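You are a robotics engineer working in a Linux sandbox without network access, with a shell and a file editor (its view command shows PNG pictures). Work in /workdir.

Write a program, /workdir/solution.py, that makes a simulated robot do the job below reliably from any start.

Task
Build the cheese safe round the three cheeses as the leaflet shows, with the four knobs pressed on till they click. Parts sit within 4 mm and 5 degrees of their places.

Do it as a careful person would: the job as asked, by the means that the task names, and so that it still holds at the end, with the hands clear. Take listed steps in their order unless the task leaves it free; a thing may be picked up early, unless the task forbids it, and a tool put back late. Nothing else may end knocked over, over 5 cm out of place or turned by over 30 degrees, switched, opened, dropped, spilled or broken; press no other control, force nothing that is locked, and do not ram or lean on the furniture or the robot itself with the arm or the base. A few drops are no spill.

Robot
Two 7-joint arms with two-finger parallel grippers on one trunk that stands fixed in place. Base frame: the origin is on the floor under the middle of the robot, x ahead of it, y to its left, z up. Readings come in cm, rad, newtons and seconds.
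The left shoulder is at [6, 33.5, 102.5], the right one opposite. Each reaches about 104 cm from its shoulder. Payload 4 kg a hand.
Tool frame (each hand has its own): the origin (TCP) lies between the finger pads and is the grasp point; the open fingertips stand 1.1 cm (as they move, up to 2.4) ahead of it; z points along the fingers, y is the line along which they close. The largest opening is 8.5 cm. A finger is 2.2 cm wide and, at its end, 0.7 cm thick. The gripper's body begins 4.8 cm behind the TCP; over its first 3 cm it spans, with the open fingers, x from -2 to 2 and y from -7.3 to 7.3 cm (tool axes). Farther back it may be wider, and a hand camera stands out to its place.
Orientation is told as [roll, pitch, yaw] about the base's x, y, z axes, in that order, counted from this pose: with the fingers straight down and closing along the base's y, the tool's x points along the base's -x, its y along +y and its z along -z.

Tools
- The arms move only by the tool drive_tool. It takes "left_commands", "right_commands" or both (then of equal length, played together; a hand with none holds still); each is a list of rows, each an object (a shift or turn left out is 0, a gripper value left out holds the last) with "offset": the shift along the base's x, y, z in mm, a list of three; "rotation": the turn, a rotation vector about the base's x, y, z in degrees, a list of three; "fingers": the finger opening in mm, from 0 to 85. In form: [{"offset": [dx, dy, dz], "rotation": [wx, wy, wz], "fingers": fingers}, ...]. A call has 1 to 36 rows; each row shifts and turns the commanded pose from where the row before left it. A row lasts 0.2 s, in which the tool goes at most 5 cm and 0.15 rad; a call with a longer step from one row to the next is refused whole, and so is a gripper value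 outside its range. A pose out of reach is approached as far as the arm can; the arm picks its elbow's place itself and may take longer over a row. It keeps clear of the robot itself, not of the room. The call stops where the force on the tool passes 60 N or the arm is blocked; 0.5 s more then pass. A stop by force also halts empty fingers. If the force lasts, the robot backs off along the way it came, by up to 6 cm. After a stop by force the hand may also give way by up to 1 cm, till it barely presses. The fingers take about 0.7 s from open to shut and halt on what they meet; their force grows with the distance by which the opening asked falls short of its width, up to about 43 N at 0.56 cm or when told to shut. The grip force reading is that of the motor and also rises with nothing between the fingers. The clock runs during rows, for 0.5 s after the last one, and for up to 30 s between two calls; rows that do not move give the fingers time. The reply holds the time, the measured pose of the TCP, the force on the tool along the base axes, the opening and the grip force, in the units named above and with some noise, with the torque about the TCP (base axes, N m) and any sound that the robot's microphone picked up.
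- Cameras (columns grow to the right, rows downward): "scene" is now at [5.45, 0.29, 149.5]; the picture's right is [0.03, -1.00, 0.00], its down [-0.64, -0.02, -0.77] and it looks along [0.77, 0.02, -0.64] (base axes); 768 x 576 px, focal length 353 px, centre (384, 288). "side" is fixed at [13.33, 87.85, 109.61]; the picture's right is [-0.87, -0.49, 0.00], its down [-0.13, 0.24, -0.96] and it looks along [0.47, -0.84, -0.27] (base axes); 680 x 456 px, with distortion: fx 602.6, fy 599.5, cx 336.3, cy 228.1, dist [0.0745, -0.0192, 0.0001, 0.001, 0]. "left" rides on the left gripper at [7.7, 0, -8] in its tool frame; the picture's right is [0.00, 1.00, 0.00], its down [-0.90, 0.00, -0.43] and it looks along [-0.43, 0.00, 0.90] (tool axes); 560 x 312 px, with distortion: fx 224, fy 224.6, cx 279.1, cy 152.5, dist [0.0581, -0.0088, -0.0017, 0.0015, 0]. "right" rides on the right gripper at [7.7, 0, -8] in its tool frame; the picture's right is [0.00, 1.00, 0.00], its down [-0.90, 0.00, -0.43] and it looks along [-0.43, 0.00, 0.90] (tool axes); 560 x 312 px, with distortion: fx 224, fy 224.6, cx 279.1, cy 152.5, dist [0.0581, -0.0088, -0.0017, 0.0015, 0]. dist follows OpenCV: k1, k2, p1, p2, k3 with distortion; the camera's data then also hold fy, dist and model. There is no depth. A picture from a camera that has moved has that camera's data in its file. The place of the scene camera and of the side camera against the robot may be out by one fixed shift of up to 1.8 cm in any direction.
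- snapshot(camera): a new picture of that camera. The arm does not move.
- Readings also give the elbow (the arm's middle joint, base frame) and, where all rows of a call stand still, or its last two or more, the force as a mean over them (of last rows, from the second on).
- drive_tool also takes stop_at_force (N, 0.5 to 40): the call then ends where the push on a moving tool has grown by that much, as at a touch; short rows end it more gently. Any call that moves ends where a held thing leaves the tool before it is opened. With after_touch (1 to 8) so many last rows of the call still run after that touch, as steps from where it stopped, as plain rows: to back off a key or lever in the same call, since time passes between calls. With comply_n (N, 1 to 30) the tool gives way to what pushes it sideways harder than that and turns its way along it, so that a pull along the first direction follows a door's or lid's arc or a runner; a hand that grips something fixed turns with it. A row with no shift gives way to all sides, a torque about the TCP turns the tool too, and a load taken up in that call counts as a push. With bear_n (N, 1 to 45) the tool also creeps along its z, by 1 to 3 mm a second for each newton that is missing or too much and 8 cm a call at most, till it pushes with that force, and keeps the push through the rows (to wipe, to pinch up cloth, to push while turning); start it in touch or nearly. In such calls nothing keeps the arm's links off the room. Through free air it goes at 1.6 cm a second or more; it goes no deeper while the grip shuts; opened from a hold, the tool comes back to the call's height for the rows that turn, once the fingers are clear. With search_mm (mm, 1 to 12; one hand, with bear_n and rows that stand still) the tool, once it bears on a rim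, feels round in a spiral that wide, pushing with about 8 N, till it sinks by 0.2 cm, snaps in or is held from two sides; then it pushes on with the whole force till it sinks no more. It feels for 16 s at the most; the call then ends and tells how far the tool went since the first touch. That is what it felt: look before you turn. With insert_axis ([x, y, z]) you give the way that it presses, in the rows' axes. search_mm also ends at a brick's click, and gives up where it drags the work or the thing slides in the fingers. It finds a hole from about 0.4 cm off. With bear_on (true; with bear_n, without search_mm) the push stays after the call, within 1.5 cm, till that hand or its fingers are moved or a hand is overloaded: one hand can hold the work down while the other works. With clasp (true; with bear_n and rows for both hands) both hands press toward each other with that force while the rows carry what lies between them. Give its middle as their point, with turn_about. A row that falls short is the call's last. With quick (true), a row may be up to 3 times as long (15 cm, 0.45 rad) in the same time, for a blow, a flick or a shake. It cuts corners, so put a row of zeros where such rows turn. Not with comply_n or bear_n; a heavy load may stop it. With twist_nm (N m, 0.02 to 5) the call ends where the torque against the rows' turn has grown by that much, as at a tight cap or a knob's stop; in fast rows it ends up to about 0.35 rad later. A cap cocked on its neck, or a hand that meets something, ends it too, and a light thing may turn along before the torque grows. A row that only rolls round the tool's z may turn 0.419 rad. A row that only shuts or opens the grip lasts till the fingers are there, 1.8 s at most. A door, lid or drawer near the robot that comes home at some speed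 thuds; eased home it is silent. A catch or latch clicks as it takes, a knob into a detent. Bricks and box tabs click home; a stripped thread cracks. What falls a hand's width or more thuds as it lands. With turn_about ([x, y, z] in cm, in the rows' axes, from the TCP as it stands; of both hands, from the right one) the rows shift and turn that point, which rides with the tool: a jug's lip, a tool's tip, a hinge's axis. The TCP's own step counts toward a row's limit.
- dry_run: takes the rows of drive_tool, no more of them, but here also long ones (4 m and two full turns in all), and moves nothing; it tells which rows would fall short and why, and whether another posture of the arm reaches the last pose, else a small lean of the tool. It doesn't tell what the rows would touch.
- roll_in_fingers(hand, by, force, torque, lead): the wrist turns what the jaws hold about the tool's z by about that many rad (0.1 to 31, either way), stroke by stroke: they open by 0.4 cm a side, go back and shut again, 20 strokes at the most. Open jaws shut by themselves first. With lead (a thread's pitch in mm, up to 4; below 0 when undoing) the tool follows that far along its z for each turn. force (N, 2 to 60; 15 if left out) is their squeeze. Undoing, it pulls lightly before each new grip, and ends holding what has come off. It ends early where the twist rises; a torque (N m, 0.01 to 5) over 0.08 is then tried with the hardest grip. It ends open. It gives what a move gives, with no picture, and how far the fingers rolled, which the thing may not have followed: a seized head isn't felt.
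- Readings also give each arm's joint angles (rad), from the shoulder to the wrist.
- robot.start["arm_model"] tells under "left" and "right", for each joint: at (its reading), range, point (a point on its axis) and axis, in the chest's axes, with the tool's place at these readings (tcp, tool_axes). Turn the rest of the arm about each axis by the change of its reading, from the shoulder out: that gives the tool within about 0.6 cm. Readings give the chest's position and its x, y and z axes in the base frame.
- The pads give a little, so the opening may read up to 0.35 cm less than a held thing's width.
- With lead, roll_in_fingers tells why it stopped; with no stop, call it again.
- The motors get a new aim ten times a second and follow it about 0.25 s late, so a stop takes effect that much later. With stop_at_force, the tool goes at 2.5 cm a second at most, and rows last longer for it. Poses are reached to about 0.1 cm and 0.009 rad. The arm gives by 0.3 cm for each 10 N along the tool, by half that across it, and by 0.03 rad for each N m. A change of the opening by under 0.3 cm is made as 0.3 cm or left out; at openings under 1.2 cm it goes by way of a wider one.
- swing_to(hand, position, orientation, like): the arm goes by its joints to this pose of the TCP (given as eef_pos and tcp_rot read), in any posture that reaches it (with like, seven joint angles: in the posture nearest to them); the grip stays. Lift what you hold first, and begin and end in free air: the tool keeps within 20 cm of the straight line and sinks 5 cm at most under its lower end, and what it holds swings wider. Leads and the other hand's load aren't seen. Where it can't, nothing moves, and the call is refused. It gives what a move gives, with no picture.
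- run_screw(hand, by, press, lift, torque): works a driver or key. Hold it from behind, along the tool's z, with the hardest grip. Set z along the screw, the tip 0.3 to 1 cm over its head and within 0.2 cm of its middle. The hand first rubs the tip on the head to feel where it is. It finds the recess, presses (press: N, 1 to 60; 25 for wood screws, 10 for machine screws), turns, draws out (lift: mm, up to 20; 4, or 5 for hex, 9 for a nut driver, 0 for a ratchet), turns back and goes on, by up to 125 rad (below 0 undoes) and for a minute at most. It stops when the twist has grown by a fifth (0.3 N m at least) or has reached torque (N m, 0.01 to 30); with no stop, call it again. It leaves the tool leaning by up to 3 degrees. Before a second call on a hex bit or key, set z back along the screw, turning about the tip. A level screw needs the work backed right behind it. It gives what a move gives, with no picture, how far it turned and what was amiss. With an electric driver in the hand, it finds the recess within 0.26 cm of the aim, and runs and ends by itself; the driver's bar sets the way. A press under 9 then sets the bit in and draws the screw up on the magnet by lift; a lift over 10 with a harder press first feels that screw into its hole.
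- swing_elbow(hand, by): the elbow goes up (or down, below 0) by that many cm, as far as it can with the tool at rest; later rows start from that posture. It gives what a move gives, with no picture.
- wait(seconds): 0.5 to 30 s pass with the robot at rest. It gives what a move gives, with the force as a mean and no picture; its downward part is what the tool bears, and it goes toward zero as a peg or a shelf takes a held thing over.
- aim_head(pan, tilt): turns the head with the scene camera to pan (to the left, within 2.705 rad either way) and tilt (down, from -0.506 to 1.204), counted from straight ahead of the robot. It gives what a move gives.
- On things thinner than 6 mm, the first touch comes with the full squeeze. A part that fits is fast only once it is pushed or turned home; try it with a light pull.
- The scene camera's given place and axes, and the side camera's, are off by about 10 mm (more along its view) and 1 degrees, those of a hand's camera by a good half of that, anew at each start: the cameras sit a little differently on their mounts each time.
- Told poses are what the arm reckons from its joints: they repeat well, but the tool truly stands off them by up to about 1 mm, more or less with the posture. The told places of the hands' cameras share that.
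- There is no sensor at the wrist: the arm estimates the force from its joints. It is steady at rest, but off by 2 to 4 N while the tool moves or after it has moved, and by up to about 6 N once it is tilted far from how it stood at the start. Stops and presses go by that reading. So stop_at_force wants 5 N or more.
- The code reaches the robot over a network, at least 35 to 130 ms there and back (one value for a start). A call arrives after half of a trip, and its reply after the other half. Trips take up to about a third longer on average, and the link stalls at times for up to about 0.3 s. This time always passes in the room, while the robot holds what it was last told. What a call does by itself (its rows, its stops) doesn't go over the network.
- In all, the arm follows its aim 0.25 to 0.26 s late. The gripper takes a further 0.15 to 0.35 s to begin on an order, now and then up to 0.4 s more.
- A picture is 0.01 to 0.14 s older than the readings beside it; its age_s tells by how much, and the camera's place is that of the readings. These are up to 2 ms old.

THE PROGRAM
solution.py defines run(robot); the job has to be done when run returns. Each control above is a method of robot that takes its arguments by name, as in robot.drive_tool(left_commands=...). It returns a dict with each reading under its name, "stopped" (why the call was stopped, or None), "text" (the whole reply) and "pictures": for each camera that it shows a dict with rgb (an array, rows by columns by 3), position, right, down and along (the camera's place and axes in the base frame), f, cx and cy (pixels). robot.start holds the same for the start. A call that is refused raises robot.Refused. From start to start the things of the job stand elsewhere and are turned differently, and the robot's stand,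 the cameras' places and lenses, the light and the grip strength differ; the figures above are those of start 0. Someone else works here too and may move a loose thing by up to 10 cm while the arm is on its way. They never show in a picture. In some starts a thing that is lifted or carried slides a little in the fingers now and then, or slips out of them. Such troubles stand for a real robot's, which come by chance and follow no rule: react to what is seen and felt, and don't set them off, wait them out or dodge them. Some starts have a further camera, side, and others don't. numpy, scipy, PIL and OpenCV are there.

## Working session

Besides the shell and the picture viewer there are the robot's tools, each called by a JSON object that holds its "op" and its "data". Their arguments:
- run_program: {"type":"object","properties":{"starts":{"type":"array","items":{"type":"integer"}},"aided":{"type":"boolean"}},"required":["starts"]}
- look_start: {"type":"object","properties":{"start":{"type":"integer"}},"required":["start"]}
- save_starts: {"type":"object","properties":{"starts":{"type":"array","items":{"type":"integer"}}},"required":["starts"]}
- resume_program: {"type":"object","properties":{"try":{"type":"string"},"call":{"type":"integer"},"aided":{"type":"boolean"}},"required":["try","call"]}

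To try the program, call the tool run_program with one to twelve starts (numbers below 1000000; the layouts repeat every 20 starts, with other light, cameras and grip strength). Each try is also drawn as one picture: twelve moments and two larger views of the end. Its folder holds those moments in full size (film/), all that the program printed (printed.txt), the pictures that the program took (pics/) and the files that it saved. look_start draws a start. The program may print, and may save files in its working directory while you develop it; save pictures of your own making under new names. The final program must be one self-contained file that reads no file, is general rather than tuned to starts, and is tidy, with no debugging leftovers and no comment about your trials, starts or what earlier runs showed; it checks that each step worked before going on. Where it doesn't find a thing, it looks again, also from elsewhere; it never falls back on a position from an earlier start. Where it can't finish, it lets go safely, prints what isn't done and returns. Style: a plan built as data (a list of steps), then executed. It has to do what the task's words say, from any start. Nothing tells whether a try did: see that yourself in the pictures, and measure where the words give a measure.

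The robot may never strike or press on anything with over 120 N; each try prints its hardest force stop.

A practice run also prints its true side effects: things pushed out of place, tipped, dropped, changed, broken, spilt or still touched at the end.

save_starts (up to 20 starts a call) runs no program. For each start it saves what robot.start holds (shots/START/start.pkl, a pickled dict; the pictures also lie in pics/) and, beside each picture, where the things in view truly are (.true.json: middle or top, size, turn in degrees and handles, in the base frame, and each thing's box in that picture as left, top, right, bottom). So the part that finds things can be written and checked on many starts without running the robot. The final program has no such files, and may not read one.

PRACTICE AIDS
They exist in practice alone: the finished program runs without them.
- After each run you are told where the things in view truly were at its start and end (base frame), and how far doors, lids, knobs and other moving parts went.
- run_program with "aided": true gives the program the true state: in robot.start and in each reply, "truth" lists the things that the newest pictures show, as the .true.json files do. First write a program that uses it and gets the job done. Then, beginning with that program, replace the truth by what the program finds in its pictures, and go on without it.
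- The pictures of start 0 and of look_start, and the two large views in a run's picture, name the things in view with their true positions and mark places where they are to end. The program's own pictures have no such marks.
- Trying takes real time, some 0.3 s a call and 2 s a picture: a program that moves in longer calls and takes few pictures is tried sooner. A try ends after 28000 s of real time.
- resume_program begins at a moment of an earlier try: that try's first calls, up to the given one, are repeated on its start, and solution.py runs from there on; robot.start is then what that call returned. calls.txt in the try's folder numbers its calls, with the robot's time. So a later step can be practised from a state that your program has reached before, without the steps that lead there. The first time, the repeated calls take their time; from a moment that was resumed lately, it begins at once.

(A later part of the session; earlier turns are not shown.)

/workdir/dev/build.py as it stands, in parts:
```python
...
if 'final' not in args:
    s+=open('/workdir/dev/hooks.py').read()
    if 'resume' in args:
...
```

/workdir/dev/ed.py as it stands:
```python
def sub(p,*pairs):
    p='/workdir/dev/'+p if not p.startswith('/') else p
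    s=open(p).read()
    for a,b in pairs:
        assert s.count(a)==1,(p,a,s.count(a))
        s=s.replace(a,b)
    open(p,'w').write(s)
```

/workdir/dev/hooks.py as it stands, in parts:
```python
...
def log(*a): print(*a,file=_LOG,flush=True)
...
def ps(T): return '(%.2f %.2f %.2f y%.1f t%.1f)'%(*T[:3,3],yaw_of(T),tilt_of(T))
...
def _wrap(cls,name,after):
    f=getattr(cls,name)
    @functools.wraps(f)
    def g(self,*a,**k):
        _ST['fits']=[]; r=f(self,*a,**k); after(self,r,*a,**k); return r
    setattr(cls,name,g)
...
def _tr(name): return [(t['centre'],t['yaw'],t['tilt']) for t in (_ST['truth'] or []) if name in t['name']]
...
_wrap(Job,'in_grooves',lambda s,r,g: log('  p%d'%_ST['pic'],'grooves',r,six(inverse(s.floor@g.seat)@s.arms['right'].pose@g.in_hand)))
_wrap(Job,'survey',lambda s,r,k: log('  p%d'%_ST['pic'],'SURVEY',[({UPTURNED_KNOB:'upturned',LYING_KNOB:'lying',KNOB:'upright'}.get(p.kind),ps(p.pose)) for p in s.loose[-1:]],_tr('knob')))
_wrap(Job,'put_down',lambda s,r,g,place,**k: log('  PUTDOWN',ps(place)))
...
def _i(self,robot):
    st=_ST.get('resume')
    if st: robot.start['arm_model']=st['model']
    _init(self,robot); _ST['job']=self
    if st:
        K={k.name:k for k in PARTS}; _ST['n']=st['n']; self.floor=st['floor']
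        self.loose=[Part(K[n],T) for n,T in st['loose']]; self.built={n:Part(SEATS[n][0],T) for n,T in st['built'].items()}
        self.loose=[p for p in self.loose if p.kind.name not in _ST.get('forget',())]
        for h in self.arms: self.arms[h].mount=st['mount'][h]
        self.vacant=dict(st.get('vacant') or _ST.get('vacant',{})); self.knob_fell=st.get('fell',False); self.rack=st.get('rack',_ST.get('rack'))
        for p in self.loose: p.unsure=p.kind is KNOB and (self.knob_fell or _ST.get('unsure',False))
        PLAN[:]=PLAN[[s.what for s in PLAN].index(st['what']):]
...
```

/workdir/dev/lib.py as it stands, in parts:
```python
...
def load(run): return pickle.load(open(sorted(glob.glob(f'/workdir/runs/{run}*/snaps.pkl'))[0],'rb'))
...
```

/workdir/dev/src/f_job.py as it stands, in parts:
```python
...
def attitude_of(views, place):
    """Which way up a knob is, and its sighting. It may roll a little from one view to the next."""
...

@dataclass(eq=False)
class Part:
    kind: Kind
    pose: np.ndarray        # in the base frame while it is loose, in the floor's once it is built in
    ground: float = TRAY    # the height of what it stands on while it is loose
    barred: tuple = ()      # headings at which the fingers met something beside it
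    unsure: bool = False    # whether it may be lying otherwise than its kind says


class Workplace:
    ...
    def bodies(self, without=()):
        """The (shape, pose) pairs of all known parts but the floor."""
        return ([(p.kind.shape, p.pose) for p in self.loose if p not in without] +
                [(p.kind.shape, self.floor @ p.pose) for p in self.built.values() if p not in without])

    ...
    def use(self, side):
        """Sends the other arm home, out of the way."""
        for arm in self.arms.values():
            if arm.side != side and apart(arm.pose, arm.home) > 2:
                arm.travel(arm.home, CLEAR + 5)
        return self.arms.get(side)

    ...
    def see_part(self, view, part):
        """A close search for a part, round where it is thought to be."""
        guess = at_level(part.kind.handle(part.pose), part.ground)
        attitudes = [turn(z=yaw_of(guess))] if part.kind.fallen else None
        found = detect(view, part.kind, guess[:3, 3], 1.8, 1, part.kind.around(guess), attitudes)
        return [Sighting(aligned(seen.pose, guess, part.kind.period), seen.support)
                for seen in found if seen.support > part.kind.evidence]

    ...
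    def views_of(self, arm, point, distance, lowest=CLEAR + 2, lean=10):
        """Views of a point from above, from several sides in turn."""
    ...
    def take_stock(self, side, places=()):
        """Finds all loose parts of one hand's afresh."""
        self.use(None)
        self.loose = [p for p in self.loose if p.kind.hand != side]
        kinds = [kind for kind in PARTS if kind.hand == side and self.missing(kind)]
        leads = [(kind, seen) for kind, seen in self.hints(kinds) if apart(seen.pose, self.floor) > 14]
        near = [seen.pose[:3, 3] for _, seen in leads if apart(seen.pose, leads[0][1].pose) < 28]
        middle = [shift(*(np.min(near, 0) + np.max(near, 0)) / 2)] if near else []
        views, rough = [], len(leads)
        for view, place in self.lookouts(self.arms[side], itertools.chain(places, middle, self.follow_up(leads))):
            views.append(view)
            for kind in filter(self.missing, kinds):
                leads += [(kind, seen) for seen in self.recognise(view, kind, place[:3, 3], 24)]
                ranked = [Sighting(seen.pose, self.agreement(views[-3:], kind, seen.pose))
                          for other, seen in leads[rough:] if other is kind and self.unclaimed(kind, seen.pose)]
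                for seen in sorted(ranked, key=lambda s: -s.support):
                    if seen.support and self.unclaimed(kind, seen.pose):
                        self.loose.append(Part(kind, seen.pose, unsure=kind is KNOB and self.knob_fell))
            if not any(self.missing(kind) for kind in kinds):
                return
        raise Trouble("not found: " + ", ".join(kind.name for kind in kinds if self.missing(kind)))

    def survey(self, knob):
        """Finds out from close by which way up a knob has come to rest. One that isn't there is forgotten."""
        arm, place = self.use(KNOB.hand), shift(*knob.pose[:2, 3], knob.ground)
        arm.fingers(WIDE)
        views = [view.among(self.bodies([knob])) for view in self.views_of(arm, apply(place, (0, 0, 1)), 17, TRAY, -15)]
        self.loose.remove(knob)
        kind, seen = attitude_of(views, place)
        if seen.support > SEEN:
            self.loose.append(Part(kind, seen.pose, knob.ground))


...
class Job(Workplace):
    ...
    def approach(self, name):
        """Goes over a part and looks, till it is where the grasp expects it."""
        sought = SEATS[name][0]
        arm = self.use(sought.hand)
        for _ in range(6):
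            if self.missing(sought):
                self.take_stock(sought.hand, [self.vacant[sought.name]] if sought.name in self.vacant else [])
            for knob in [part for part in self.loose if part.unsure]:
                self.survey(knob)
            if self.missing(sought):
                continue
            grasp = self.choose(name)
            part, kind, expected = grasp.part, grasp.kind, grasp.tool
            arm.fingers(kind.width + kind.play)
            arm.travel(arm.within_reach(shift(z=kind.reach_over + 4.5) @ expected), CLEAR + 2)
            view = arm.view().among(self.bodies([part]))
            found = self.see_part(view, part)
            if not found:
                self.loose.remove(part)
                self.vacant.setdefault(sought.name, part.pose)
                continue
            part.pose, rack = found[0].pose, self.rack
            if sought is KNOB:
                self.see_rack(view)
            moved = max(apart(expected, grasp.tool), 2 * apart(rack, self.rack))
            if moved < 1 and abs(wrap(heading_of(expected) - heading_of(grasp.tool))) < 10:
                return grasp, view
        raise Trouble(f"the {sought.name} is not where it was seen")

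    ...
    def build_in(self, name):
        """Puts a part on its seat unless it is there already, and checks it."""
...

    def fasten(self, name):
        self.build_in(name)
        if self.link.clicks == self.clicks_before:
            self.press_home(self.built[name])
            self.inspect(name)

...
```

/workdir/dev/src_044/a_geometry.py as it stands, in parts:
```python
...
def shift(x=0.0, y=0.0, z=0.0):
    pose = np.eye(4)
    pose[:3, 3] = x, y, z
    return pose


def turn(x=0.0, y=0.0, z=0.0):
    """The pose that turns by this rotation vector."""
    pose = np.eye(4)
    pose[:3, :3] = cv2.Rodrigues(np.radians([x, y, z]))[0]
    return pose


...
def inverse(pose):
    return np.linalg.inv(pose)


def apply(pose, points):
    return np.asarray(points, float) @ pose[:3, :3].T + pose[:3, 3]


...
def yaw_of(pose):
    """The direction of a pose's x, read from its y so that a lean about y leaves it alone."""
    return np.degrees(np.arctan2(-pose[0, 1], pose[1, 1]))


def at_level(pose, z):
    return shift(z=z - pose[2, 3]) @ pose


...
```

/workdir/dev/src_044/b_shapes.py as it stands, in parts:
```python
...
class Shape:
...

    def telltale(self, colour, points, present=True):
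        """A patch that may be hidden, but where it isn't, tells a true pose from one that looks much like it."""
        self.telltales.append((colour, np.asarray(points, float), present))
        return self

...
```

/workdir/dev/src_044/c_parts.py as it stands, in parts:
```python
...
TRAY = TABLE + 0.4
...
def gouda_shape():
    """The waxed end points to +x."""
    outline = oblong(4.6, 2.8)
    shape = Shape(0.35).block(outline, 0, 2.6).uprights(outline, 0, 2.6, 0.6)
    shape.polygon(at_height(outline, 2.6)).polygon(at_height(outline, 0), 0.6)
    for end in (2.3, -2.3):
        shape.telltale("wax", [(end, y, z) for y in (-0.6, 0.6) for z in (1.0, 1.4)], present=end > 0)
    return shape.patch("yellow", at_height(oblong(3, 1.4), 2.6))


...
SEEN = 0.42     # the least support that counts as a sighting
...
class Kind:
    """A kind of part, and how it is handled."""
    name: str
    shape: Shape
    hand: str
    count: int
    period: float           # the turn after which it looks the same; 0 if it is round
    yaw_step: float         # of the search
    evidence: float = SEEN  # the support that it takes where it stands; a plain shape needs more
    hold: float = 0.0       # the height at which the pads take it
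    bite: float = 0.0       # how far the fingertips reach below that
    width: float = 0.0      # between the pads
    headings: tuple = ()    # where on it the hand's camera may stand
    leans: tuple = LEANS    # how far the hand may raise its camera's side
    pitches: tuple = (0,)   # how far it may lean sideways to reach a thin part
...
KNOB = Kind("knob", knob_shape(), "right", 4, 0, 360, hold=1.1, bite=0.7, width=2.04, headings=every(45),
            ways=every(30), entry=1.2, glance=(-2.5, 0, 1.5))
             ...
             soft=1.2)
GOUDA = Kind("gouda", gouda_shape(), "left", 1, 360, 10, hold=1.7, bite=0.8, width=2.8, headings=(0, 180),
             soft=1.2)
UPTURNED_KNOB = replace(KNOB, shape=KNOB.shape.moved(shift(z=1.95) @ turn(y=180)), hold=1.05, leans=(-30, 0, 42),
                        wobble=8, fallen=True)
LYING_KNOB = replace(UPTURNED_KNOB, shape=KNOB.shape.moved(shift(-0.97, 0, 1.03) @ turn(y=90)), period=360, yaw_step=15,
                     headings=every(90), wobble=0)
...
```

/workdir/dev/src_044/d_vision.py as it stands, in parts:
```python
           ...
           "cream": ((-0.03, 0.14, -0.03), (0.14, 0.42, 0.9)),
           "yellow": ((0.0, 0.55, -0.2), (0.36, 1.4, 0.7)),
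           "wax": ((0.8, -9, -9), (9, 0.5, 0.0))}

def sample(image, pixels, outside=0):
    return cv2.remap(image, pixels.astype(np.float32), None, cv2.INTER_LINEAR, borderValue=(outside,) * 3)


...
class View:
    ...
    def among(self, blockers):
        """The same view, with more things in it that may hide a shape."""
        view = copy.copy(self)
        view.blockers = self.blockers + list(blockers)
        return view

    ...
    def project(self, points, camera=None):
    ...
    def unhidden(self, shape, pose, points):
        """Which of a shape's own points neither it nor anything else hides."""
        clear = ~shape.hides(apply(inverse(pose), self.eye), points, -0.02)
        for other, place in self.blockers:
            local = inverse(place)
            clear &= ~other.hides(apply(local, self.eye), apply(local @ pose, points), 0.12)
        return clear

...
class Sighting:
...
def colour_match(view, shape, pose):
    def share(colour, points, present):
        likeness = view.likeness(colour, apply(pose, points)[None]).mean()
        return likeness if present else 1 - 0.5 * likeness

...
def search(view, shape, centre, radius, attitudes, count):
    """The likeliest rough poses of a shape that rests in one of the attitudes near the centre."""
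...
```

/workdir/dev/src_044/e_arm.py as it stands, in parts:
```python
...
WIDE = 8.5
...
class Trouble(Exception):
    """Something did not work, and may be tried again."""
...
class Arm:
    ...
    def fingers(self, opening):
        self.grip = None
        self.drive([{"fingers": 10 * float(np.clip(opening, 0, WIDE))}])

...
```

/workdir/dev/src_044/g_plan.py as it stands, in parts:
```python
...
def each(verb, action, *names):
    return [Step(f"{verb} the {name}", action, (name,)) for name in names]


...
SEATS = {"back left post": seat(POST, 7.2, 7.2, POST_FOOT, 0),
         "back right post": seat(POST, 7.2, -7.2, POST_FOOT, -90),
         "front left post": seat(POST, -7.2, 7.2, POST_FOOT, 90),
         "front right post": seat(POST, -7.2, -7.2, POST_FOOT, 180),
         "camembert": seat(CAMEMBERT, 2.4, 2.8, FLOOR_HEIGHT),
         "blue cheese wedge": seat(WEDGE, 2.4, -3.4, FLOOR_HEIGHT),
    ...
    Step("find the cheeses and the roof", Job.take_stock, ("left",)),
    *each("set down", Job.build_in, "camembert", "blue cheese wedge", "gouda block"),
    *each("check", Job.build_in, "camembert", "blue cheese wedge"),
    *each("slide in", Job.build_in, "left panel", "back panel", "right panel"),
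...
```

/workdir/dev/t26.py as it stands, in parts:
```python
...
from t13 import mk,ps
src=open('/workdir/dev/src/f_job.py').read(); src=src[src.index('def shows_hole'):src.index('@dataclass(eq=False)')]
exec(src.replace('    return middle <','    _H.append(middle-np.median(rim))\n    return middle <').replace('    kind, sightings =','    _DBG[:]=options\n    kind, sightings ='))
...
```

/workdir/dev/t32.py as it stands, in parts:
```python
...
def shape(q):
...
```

View /workdir/view/a.png

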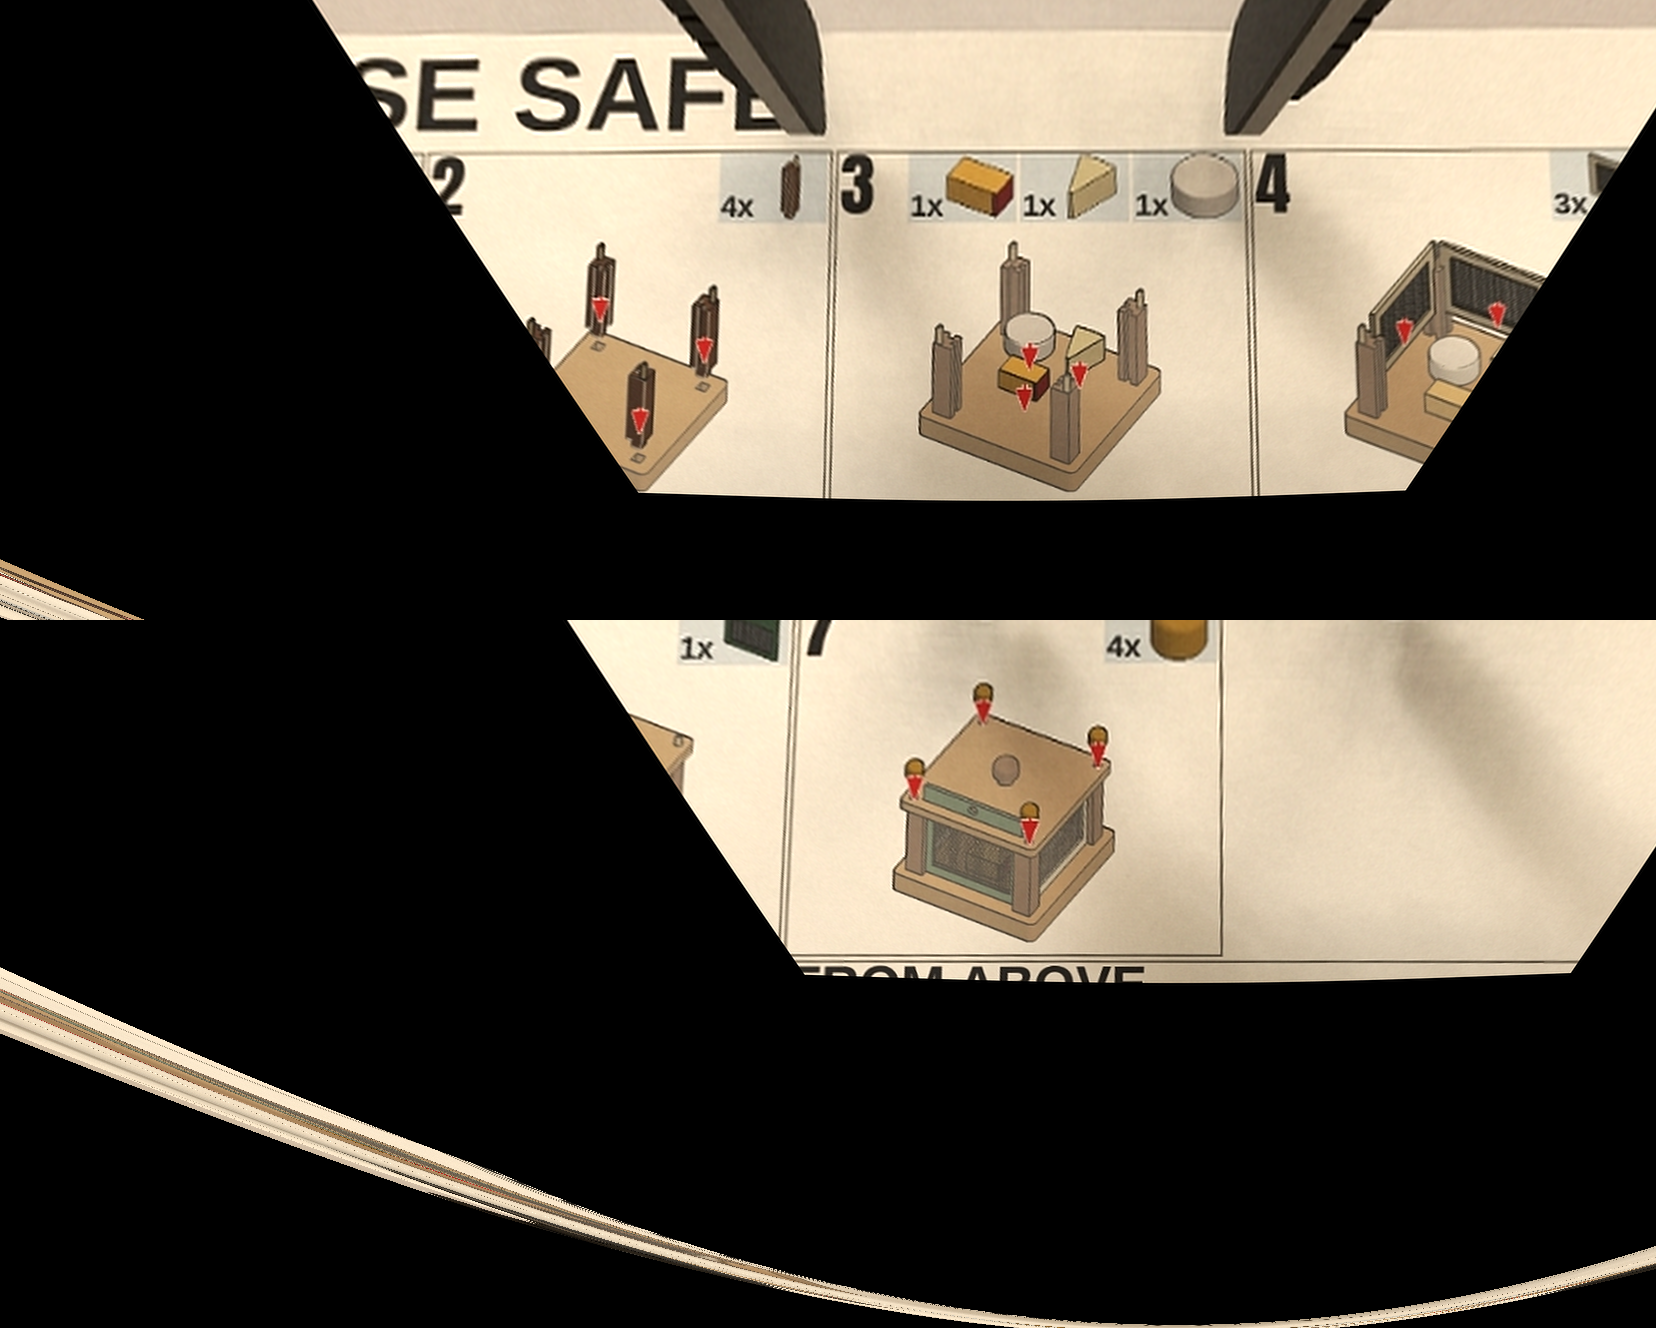

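```bash
cd /workdir; ls runs/003_start10 runs/004_start10 runs/005_start10 runs/007_start4; cat dev/t14.py | head -40; python3 - <<'EOF'
import pickle,numpy as np,glob
for f in sorted(glob.glob('runs/00[2-7]*/snaps.pkl')):
    S=pickle.load(open(f,'rb')); print(f,[(i,p.get('cam'),np.round(p['position'],0).tolist()) for i,p in enumerate(S)])
EOF
```

```text
runs/003_start10:
calls.txt
film
film.png
pics
printed.txt
solution.py

runs/004_start10:
calls.txt
film
film.png
pics
printed.txt
snaps.pkl
solution.py

runs/005_start10:
calls.txt
film
film.png
pics
printed.txt
snaps.pkl
solution.py

runs/007_start4:
calls.txt
film
film.png
pics
printed.txt
snaps.pkl
solution.py
import sys; sys.path.insert(0,'/workdir/dev')
from lib import *
import json
def crop(ss):
    st=pickle.load(open(f'shots/{ss}/start.pkl','rb')); p=st['pictures']['scene']; v=View(p)
    t=json.load(open(f'shots/{ss}/pics/000_scene.true.json'))['things']; f=TT(t,'floor')
    if not f: return None
    c=np.array(f[0]['centre'])+(24,0,8); px=v.project(c[None])[0].astype(int)
    return cv2.resize(cv2.copyMakeBorder(p['rgb'][:,:,::-1],200,200,200,200,0)[px[1]+200-115:px[1]+200+65,px[0]+200-140:px[0]+200+140],None,fx=4,fy=4,interpolation=cv2.INTER_CUBIC)
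ref=crop(3); sift=cv2.SIFT_create(); m=np.zeros(ref.shape[:2],np.uint8); m[160:570,270:880]=255
k0,d0=sift.detectAndCompute(ref,m); ims=[]
for s in range(20):
    best=(0,None)
    for ss in (s,s+20):
        im=crop(ss)
        if im is None: continue
        k,d=sift.detectAndCompute(im,None); M=[a for a,b in cv2.BFMatcher().knnMatch(d0,d,k=2) if a.distance<.8*b.distance]
        if len(M)<8: continue
        H,inl=cv2.findHomography(np.float32([k[a.trainIdx].pt for a in M]),np.float32([k0[a.queryIdx].pt for a in M]),cv2.RANSAC,4)
        if inl.sum()>best[0]: best=(inl.sum(),cv2.warpPerspective(im,H,ref.shape[1::-1]))
    im=cv2.resize(best[1][210:345,585:875],None,fx=.9,fy=.9); cv2.putText(im,str(s),(2,12),0,.45,(0,0,255),1); ims.append(im)
mont(ims,5,'view/a.png')
runs/004_start10/snaps.pkl [(0, None, [59.0, 11.0, 101.0]), (1, None, [76.0, 22.0, 101.0]), (2, None, [74.0, 12.0, 101.0]), (3, None, [74.0, 11.0, 101.0]), (4, None, [74.0, 11.0, 101.0]), (5, None, [73.0, 10.0, 100.0]), (6, None, [70.0, 13.0, 94.0]), (7, None, [72.0, 23.0, 94.0]), (8, None, [67.0, 19.0, 87.0]), (9, None, [63.0, 3.0, 87.0])]
runs/005_start10/snaps.pkl [(0, None, [73.0, 1.0, 102.0]), (1, None, [73.0, 1.0, 102.0]), (2, None, [73.0, -8.0, 101.0]), (3, None, [74.0, -8.0, 101.0]), (4, None, [75.0, -1.0, 101.0]), (5, None, [75.0, -0.0, 101.0]), (6, None, [74.0, 4.0, 97.0]), (7, None, [66.0, -1.0, 87.0]), (8, None, [46.0, 6.0, 94.0]), (9, None, [40.0, -1.0, 88.0]), (10, None, [53.0, 13.0, 88.0]), (11, None, [40.0, -26.0, 108.0]), (12, None, [42.0, -20.0, 99.0]), (13, None, [41.0, -31.0, 99.0]), (14, None, [54.0, -27.0, 103.0]), (15, None, [27.0, -20.0, 94.0]), (16, None, [27.0, -25.0, 94.0]), (17, None, [28.0, -22.0, 90.0]), (18, None, [50.0, -2.0, 92.0]), (19, None, [60.0, -2.0, 92.0]), (20, None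, [49.0, 38.0, 96.0]), (21, None, [34.0, 38.0, 91.0]), (22, None, [34.0, 45.0, 89.0]), (23, None, [34.0, 31.0, 89.0])]
runs/007_start4/snaps.pkl [(0, None, [70.0, -6.0, 79.0]), (1, None, [60.0, -6.0, 93.0])]
```

```bash
cd /workdir; python3 - <<'EOF'
import pickle,numpy as np,cv2
S=pickle.load(open('runs/004_start10/snaps.pkl','rb')); T=pickle.load(open('runs/005_start10/snaps.pkl','rb'))
ims=[S[0],S[6],S[8],S[9],T[7],T[6]]
def up(p):
    im=p['rgb'][:,:,::-1]
    if p['down'][2]>0 or (abs(p['down'][2])<0.3 and p['down'][0]>0): im=im[::-1,::-1]
    return cv2.resize(im,None,fx=1.6,fy=1.6,interpolation=cv2.INTER_CUBIC)
ims=[up(p) for p in ims]
cv2.imwrite('view/a.png',np.vstack([np.hstack(ims[k:k+2]) for k in (0,2,4)]))
EOF
```

```text
(no output)
```

View /workdir/view/a.png

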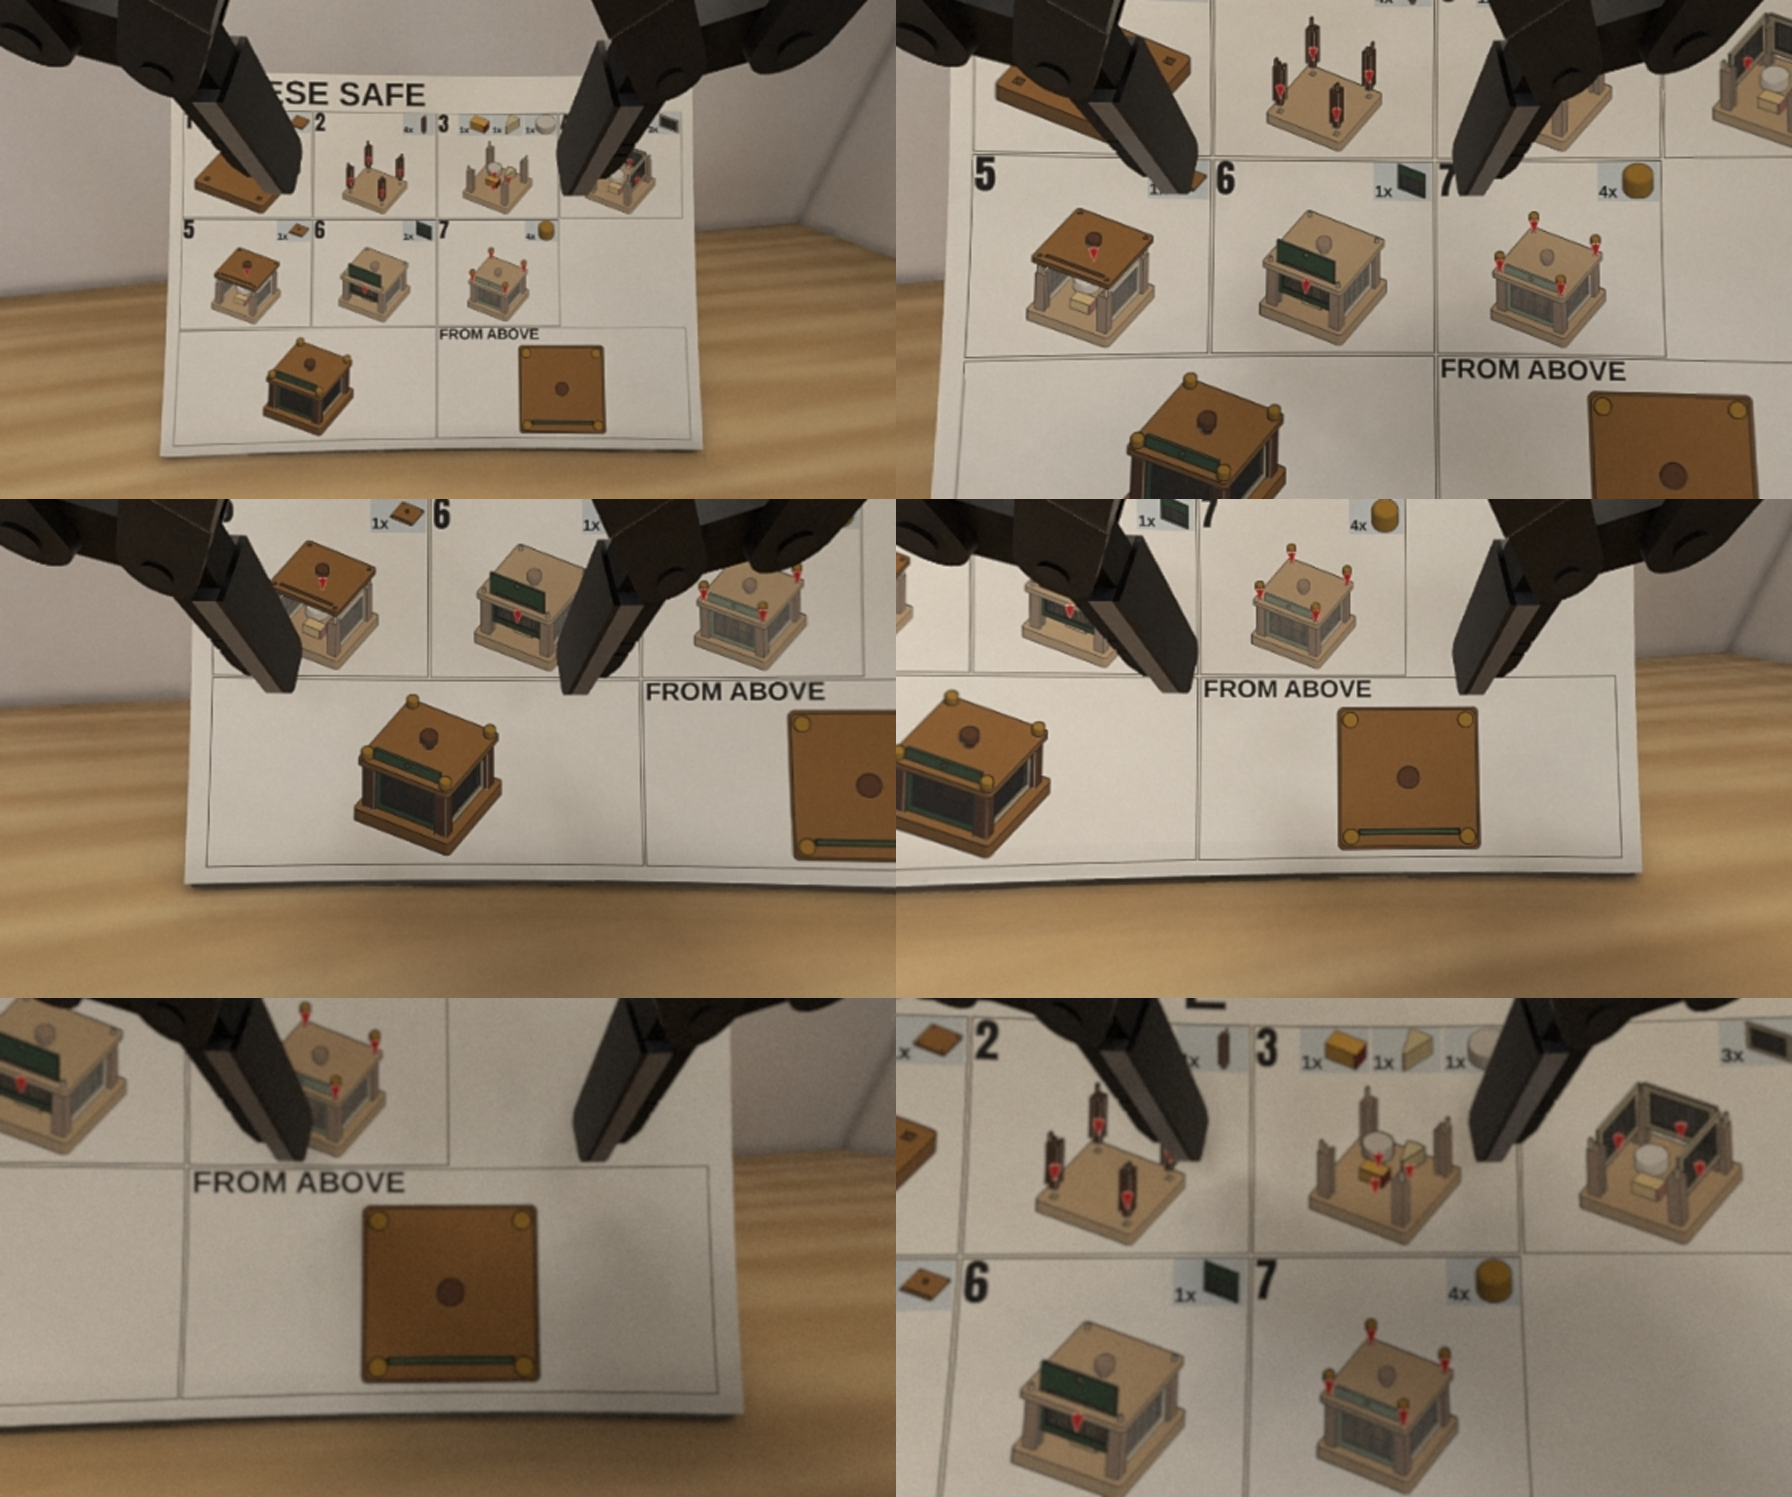

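```bash
cd /workdir/dev
python3 - <<'EOF'
from ed import sub
sub('src/c_parts.py',
('''    for end in (2.3, -2.3):
        shape.telltale("wax", [(end, y, z) for y in (-0.6, 0.6) for z in (1.0, 1.4)], present=end > 0)
''',''),
('''GOUDA = Kind("gouda", gouda_shape(), "left", 1, 360,''','''GOUDA = Kind("gouda", gouda_shape(), "left", 1, 180,'''),
('''    period: float           # the turn after which it looks the same; 0 if it is round''','''    period: float           # the turn after which it looks the same from above; 0 if it is round'''))
sub('src/b_shapes.py',
('''    def telltale(self, colour, points, present=True):''','''    def telltale(self, colour, points):'''),
('''self.telltales.append((colour, np.asarray(points, float), present))''','''self.telltales.append((colour, np.asarray(points, float)))'''))
sub('src/d_vision.py',
('''(0.36, 1.4, 0.7)),
           "wax": ((0.8, -9, -9), (9, 0.5, 0.0))}''','''(0.36, 1.4, 0.7))}'''),
('''    def share(colour, points, present):''','''    def share(colour, points, present=True):'''))
sub('src/f_job.py',
('''@dataclass(eq=False)
class Part:''','''def toward_wax(view, pose):
    """A gouda's pose with x toward its wax, or None if the view shows too little of either end to tell."""
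    eye = apply(inverse(pose), view.eye)
    side = np.sign(eye[0])
    end = np.array([(2.3 * side, y, z) for y in (-0.6, 0.6) for z in (1.1, 1.5)])
    sight = eye - end.mean(0)
    pixels_high = GOUDA.shape.height * view.focal[0] * side * sight[0] / (sight @ sight)
    if pixels_high < 8 or not view.unhidden(GOUDA.shape, pose, end).all():
        return None
    reddish, yellowish, _ = sample(view.tones, view.project(apply(pose, end))[None])[0].mean(0)
    waxed = reddish - yellowish > -0.2
    return pose @ turn(z=0 if waxed == (side > 0) else 180)


@dataclass(eq=False)
class Part:'''),
('''    unsure: bool = False    # whether it may be lying otherwise than its kind says''',
 '''    unsure: bool = False    # whether it takes a closer look to tell which way up or round it is'''),
('''                        self.loose.append(Part(kind, seen.pose, unsure=kind is KNOB and self.knob_fell))''',
 '''                        self.loose.append(Part(kind, seen.pose, unsure=kind is GOUDA or kind is KNOB and self.knob_fell))'''),
('''    def survey(self, knob):
        """Finds out from close by which way up a knob has come to rest. One that isn't there is forgotten."""
        arm, place = self.use(KNOB.hand), shift(*knob.pose[:2, 3], knob.ground)
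        arm.fingers(WIDE)
        views = [view.among(self.bodies([knob])) for view in self.views_of(arm, apply(place, (0, 0, 1)), 17, TRAY, -15)]
        self.loose.remove(knob)
        kind, seen = attitude_of(views, place)
        if seen.support > SEEN:
            self.loose.append(Part(kind, seen.pose, knob.ground))
''','''    def see_attitude(self, knob):
        """A knob as it has come to rest, seen from close by; None if it isn't there."""
        arm, place = self.use(KNOB.hand), shift(*knob.pose[:2, 3], knob.ground)
        arm.fingers(WIDE)
        views = [view.among(self.bodies([knob])) for view in self.views_of(arm, apply(place, (0, 0, 1)), 17, TRAY, -15)]
        kind, seen = attitude_of(views, place)
        return Part(kind, seen.pose, knob.ground) if seen.support > SEEN else None

    def see_wax(self, gouda, place):
        """The gouda that stands at a place, turned as a slanting view shows its wax; None if no view does."""
        arm, rough = self.use(GOUDA.hand), Part(GOUDA, place, place[2, 3])
        arm.fingers(WIDE)
        for view in self.views_of(arm, apply(place, (0, 0, 1.3)), 27, lean=-25):
            view = view.among(self.bodies([gouda]))
            for seen in self.see_part(view, rough):
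                pose = toward_wax(view, seen.pose)
                if pose is not None:
                    return replace(rough, pose=pose)
        return None

    def survey(self, part):
        """Finds out which way up or round a loose part is. One that isn't there is forgotten."""
        seen = self.see_wax(part, at_level(part.pose, part.ground)) if part.kind is GOUDA else self.see_attitude(part)
        self.loose = [other for other in self.loose + [seen] if other and other is not part]
'''),
('''            for knob in [part for part in self.loose if part.unsure]:
                self.survey(knob)
''','''            for part in [part for part in self.loose if part.unsure and part.kind.name == sought.name]:
                self.survey(part)
'''),
('''    def fasten(self, name):''','''    def build_in_gouda(self, name):
        """The same, and makes sure that the wax faces the way that the leaflet shows."""
        self.build_in(name)
        place = self.floor @ self.built[name].pose
        seen = self.see_wax(self.built[name], place)
        if not seen:
            raise Trouble("the gouda's ends were not seen")
        if abs(yaw_of(inverse(place) @ seen.pose)) > 90:
            del self.built[name]
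            self.loose.append(seen)
            raise Trouble("the gouda's wax faces the wrong way")

    def fasten(self, name):'''))
sub('src/g_plan.py',
('''    *each("set down", Job.build_in, "camembert", "blue cheese wedge", "gouda block"),
''','''    *each("set down", Job.build_in, "camembert", "blue cheese wedge"),
    *each("set down", Job.build_in_gouda, "gouda block"),
'''))
sub('hooks.py',
('''_wrap(Job,'survey',lambda s,r,k: log('  p%d'%_ST['pic'],'SURVEY',[({UPTURNED_KNOB:'upturned',LYING_KNOB:'lying',KNOB:'upright'}.get(p.kind),ps(p.pose)) for p in s.loose[-1:]],_tr('knob')))''',
'''_wrap(Job,'see_attitude',lambda s,r,k: log('  p%d'%_ST['pic'],'SURVEY',[({UPTURNED_KNOB:'upturned',LYING_KNOB:'lying',KNOB:'upright'}.get(p.kind),ps(p.pose)) for p in [r] if p],_tr('knob')))
_tw=toward_wax
def toward_wax(view,pose):
    r=_tw(view,pose); eye=apply(inverse(pose),view.eye); sd=np.sign(eye[0]); end=np.array([(2.3*sd,y,z) for y in(-.6,.6) for z in(1.1,1.5)]); si=eye-end.mean(0)
    t=sample(view.tones,view.project(apply(pose,end))[None])[0].mean(0)
    log('  p%d'%_ST['pic'],'WAX px %.1f tone %.2f'%(2.6*view.focal[0]*sd*si[0]/(si@si),t[0]-t[1]),None if r is None else ps(r),_tr('gouda')); return r'''),
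('''p.unsure=p.kind is KNOB and (''','''p.unsure=p.kind is GOUDA or p.kind is KNOB and ('''))
EOF
grep -n "press on\|snap\|blocked\|TROUBLE" ../runs/046_start60/log.txt | cut -c1-220 | tail -50
```

```text
164:  TROUBLE Trouble('the camembert is not on its seat')
206:  TROUBLE Trouble('the blue cheese wedge is not on its seat')
243:  TROUBLE Trouble('the gouda block is not on its seat')
343:  TROUBLE Trouble('the roof would not go in')
377:== press on the back left knob  (call 977, 1044 s real)
400:    #1051 t1402 r  [66.82, 15.03, 92.44] F [-2.9, -1.8, 0.5] w 0.0 31.9 stopped in row 2 (right hand): the arm was blocked; the commanded pose is now the measured one {'stops so far': 1, 'stopped in row 2 (right hand
414:  TROUBLE Trouble('the knob did not click')
420:== press on the back left knob  (call 1069, 1141 s real)
442:    #1090 t1442 r  [66.79, 15.1, 92.43] F [-2.4, -3.3, 0.5] w 0.0 31.8 stopped in row 2 (right hand): the arm was blocked; the commanded pose is now the measured one {'stops so far': 2, 'stopped in row 2 (right hand)
454:    #1102 t1454 r  [66.7, 15.15, 92.36] F [-1.1, -2.0, -0.7] w 0.0 32.2 stopped in row 2 (right hand): the arm was blocked; the commanded pose is now the measured one {'stops so far': 3, 'stopped in row 2 (right hand
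456:  TROUBLE Trouble('the knob did not click')
461:== press on the back left knob  (call 1107, 1183 s real)
482:    #1127 t1480 r  [66.89, 15.02, 92.43] F [-1.2, -3.5, -0.3] w 0.0 32.0 stopped in row 2 (right hand): the arm was blocked; the commanded pose is now the measured one {'stops so far': 4, 'stopped in row 2 (right han
494:    #1139 t1492 r  [66.89, 15.04, 92.4] F [-2.3, -2.3, 0.1] w 0.0 31.7 stopped in row 2 (right hand): the arm was blocked; the commanded pose is now the measured one {'stops so far': 5, 'stopped in row 2 (right hand)
496:  TROUBLE Trouble('the knob did not click')
501:== press on the back left knob  (call 1144, 1222 s real)
523:    #1165 t1519 r  [66.87, 15.03, 92.4] F [-2.2, -1.7, -0.5] w 0.0 32.2 stopped in row 2 (right hand): the arm was blocked; the commanded pose is now the measured one {'stops so far': 6, 'stopped in row 2 (right hand
537:  TROUBLE Trouble('the knob did not click')
543:== press on the back left knob  (call 1183, 1270 s real)
564:    #1203 t1557 r  [66.96, 15.01, 92.41] F [-1.8, -2.5, 0.1] w 0.0 31.9 stopped in row 2 (right hand): the arm was blocked; the commanded pose is now the measured one {'stops so far': 7, 'stopped in row 2 (right hand
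574:    #1213 t1567 r  [66.94, 15.06, 92.24] F [-3.9, -2.4, 27.5] w 0.0 32.1  {'heard': 'snap', 'stops so far': 7}
581:== press on the back right knob  (call 1218, 1310 s real)
650:    #1276 t1639 r  [64.15, -0.42, 92.27] F [-1.6, -1.8, 12.9] w 0.0 32.1  {'heard': 'snap', 'stops so far': 7}
659:== press on the front left knob  (call 1283, 1379 s real)
717:    #1332 t1706 r  [52.52, 18.72, 92.29] F [-1.2, -0.6, 14.3] w 0.0 31.6  {'heard': 'snap', 'stops so far': 7}
727:== press on the front right knob  (call 1340, 1431 s real)
786:    #1391 t1775 r  [49.01, 3.36, 92.29] F [-2.6, -2.7, 17.7] w 0.0 31.4  {'heard': 'snap', 'stops so far': 7}
```

```bash
cd /workdir/dev; sed -n 377,420p ../runs/046_start60/log.txt | cut -c1-200; sed -n 560,582p ../runs/046_start60/log.txt | cut -c1-200; python3 - <<'EOF'
import glob,re
import numpy as np
R=[]
for f in sorted(glob.glob('/workdir/runs/0[234]*/log.txt')):
    step='';prev=None;n=0
    for l in open(f):
        if l.startswith('=='): step=l[3:].split('  (')[0]; prev=None;n=0
        m=re.search(r"r .*\[([-\d., ]+)\] F \[([-\d., ]+)\]",l)
        if m and 'press' in step:
            F=eval(m.group(2)); P=eval(m.group(1)); n+=1
            if 'snap' in l: R.append((f.split('/')[-2],step,max(F[2],prev[2] if prev else 0),P[0],P[1],n,F[0],F[1]))
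            prev=F
        if 'did not click' in l: print(f,step)
a=np.array([r[2] for r in R]); print(len(a),np.percentile(a,[0,10,50,90,95,99,100]))
for r in R:
    if r[2]>21: print(r)
EOF
```

```text
== press on the back left knob  (call 977, 1044 s real)
  choose (52.48 -20.52 74.40 y-0.0 t0.0) pick h135 lean 20 pitch 0 -> h31 cost 5.1 seat
  p133 near knob [1.58 -0.04 -0.14 | 0.0 0.0 0.0] 0.70 (54.06 -20.56 74.26 y-0.0 t0.0)
  p133 rack (60.11 -28.46 74.40 y-1.4 t0.0) 0.99 0.99 0.99 0.99 0.99
  choose (54.06 -20.56 74.26 y-0.0 t0.0) pick h135 lean 20 pitch 0 -> h31 cost 5.1 seat
  p134 near knob [-0.01 -0.02 -0.02 | 0.0 0.0 0.0] 0.78 (54.05 -20.58 74.24 y-0.0 t0.0)
  p134 rack (60.10 -28.46 74.40 y-1.2 t0.0) 0.99 0.99 0.99 0.99 0.99
    #991 t1335 r {'stop_at_force': 12} [54.42, -21.02, 77.15] F [-1.2, -0.4, 1.4] w 3.84 0.0  
  p135 twoview [0.05 -0.05 -0.18 | 0.0 0.0 0.0] 0.82 (54.09 -20.64 74.05 y-0.0 t0.0) last 0.78
    squeeze #998 0.000 -> w 2.08 F 42.1 [54.51, -21.01, 77.07]
  p136 held [0.34 0.08 -0.30 | -0.1 -0.0 0.0] 0.84 0.84
  p137 held [0.32 0.08 -0.30 | -0.1 -0.0 -0.0] 0.82 0.82 2VIEWS
  p137 safe True (58.32 8.93 74.00 y-14.0 t0.0) 0.85 0.85 0.84 0.84 0.84 [([58.2, 9.0, 75.3], -104.0, 0)]
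  INJECT (0.4, 0)
    #1015 t1363 r {'stop_at_force': 8.0} [67.59, 14.27, 91.7] F [-1.4, -2.0, 4.5] w 2.08 41.7  
  lower -> False
  p138 held [0.03 0.01 -0.06 | -0.0 -0.0 -0.0] 0.81 0.81
  p138 safe True (58.40 8.92 74.00 y-14.1 t0.0) 0.73 0.72 0.72 0.72 0.71 [([58.2, 9.0, 75.3], -104.0, 0)]
    #1028 t1376 r {'stop_at_force': 8.0} [67.15, 14.27, 90.92] F [-0.7, -0.8, -0.3] w 2.08 42.3  
    #1029 t1378 r {'stop_at_force': 8.0} [67.17, 14.32, 90.63] F [-0.8, -1.0, 3.8] w 2.08 40.9  
  lower -> True
  p139 safe True (58.38 8.93 74.00 y-14.1 t0.0) 0.72 0.68 0.68 0.68 0.67 [([58.2, 9.0, 75.3], -104.0, 0)]
  p139 inspect [0.01 -0.09 0.05 | 0.0 0.0 0.0] 0.61
    #1051 t1402 r  [66.82, 15.03, 92.44] F [-2.9, -1.8, 0.5] w 0.0 31.9 stopped in row 2 (right hand): the arm was blocked; the commanded pose is now the measured one {'stops so far': 1, 'stopped in r
    #1052 t1403 r  [66.71, 14.93, 92.41] F [-2.2, -2.0, 3.5] w 0.0 31.8  {'stops so far': 1}
    #1053 t1404 r  [66.71, 14.96, 92.35] F [-1.5, -2.9, 5.7] w 0.0 32.1  {'stops so far': 1}
    #1054 t1405 r  [66.74, 14.97, 92.35] F [-2.0, -3.2, 8.4] w 0.0 32.1  {'stops so far': 1}
    #1055 t1406 r  [66.79, 14.94, 92.32] F [-2.3, -3.0, 10.6] w 0.0 32.1  {'stops so far': 1}
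    #1056 t1407 r  [66.76, 14.94, 92.31] F [-2.8, -2.5, 14.1] w 0.0 31.9  {'stops so far': 1}
    #1057 t1408 r  [66.75, 14.95, 92.3] F [-3.0, -2.6, 17.1] w 0.0 31.6  {'stops so far': 1}
    #1058 t1409 r  [66.75, 14.99, 92.28] F [-3.7, -2.3, 20.0] w 0.0 31.8  {'stops so far': 1}
    #1059 t1410 r  [66.78, 14.97, 92.28] F [-4.0, -2.8, 23.2] w 0.0 32.0  {'stops so far': 1}
    #1060 t1410 r  [66.71, 14.97, 92.27] F [-4.1, -2.3, 25.6] w 0.0 31.6  {'stops so far': 1}
    #1061 t1412 r  [66.72, 14.97, 92.26] F [-4.6, -2.0, 27.9] w 0.0 32.4  {'stops so far': 1}
    #1062 t1412 r  [66.74, 14.99, 92.25] F [-4.7, -1.9, 31.3] w 0.0 31.9  {'stops so far': 1}
    #1063 t1413 r  [66.77, 15.02, 92.25] F [-5.3, -1.5, 34.4] w 0.0 32.2  {'stops so far': 1}
    #1064 t1414 r  [66.53, 14.75, 92.27] F [-0.8, -0.7, 9.1] w 0.0 32.0  {'stops so far': 1}
  TROUBLE Trouble('the knob did not click')
    #1065 t1415 l 85.0 [38.04, 42.03, 107.95] F [-1.3, 2.0, 0.4] w 8.52 0.1  {'stops so far': 1}
    #1066 t1416 l 85.0 [38.04, 42.03, 107.95] F [-1.4, 1.9, 0.4] w 8.52 0.2  {'stops so far': 1}
    #1067 t1418 r 4.0 [66.51, 14.73, 92.36] F [-1.4, -2.0, -0.6] w 0.4 0.0  {'stops so far': 1}
    #1068 t1418 r  [66.59, 14.42, 93.4] F [-0.5, -2.3, -2.5] w 0.4 0.0  {'stops so far': 1}
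    #1069 t1420 r 85.0 [66.63, 14.39, 93.36] F [-0.8, -0.4, -2.7] w 8.52 0.1  {'stops so far': 1}
== press on the back left knob  (call 1069, 1141 s real)
    #1199 t1553 r  [66.9, 15.04, 92.29] F [-4.1, -2.4, 21.9] w 0.0 32.0  {'stops so far': 6}
    #1200 t1554 r  [66.97, 14.99, 92.29] F [-4.3, -2.6, 24.6] w 0.0 32.2  {'stops so far': 6}
    #1201 t1555 r  [66.94, 15.04, 92.27] F [-5.1, -2.7, 27.4] w 0.0 32.2  {'stops so far': 6}
    #1202 t1556 r  [66.93, 15.06, 92.27] F [-5.4, -2.7, 29.8] w 0.0 31.6  {'stops so far': 6}
    #1203 t1557 r  [66.96, 15.01, 92.41] F [-1.8, -2.5, 0.1] w 0.0 31.9 stopped in row 2 (right hand): the arm was blocked; the commanded pose is now the measured one {'stops so far': 7, 'stopped in r
    #1204 t1558 r  [66.96, 15.05, 92.39] F [-2.0, -2.6, 2.9] w 0.0 31.5  {'stops so far': 7}
    #1205 t1559 r  [66.91, 15.02, 92.28] F [-1.8, -2.0, 5.0] w 0.0 32.4  {'stops so far': 7}
    #1206 t1560 r  [66.94, 15.04, 92.28] F [-2.2, -2.1, 7.8] w 0.0 31.7  {'stops so far': 7}
    #1207 t1561 r  [66.88, 14.97, 92.26] F [-1.9, -1.3, 10.1] w 0.0 31.8  {'stops so far': 7}
    #1208 t1562 r  [66.96, 14.99, 92.26] F [-3.0, -2.8, 13.4] w 0.0 32.0  {'stops so far': 7}
    #1209 t1563 r  [66.95, 15.0, 92.29] F [-3.3, -3.2, 16.1] w 0.0 32.0  {'stops so far': 7}
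    #1210 t1564 r  [66.91, 14.94, 92.25] F [-3.0, -2.5, 18.1] w 0.0 32.0  {'stops so far': 7}
    #1211 t1565 r  [66.91, 14.97, 92.24] F [-3.3, -3.2, 21.4] w 0.0 31.7  {'stops so far': 7}
    #1212 t1566 r  [66.9, 14.99, 92.24] F [-3.2, -3.5, 23.2] w 0.0 31.8  {'stops so far': 7}
    #1213 t1567 r  [66.94, 15.06, 92.24] F [-3.9, -2.4, 27.5] w 0.0 32.1  {'heard': 'snap', 'stops so far': 7}
    #1214 t1568 r  [66.69, 14.76, 92.16] F [-2.1, -0.1, -0.3] w 0.0 31.7  {'stops so far': 7}
    #1215 t1568 r  [66.73, 14.64, 94.81] F [-0.8, -2.0, -2.8] w 0.0 33.6  {'stops so far': 7}
    #1216 t1570 r 85.0 [66.72, 14.65, 94.86] F [-0.1, -2.3, -3.5] w 8.52 0.1  {'stops so far': 7}
    #1217 t1571 r {'seconds': 0.5} [66.73, 14.65, 94.84] F [-0.2, -2.4, -3.6] w 8.52 0.1  {'stops so far': 7}
  p144 safe True (58.57 8.95 74.00 y-14.1 t0.0) 0.80 0.80 0.80 0.79 0.79 [([58.4, 9.1, 75.3], -104.0, 0)]
  p144 inspect [-0.06 -0.07 -0.02 | 0.0 0.0 0.0] 0.54
== press on the back right knob  (call 1218, 1310 s real)
  choose (52.34 -25.66 74.39 y-0.0 t0.0) pick h-0 lean 5 pitch 0 -> h-14 cost 1.0 seat
/workdir/runs/046_start60/log.txt press on the back left knob
/workdir/runs/046_start60/log.txt press on the back left knob
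/workdir/runs/046_start60/log.txt press on the back left knob
/workdir/runs/046_start60/log.txt press on the back left knob
187 [ 1.5   13.7   15.9   18.2   19.07  20.754 27.5  ]
('044_start57', 'press on the front right knob', 21.7, 38.7, -13.65, 4, -1.9, 3.0)
('046_start60', 'press on the back left knob', 27.5, 66.94, 15.06, 29, -3.9, -2.4)
```

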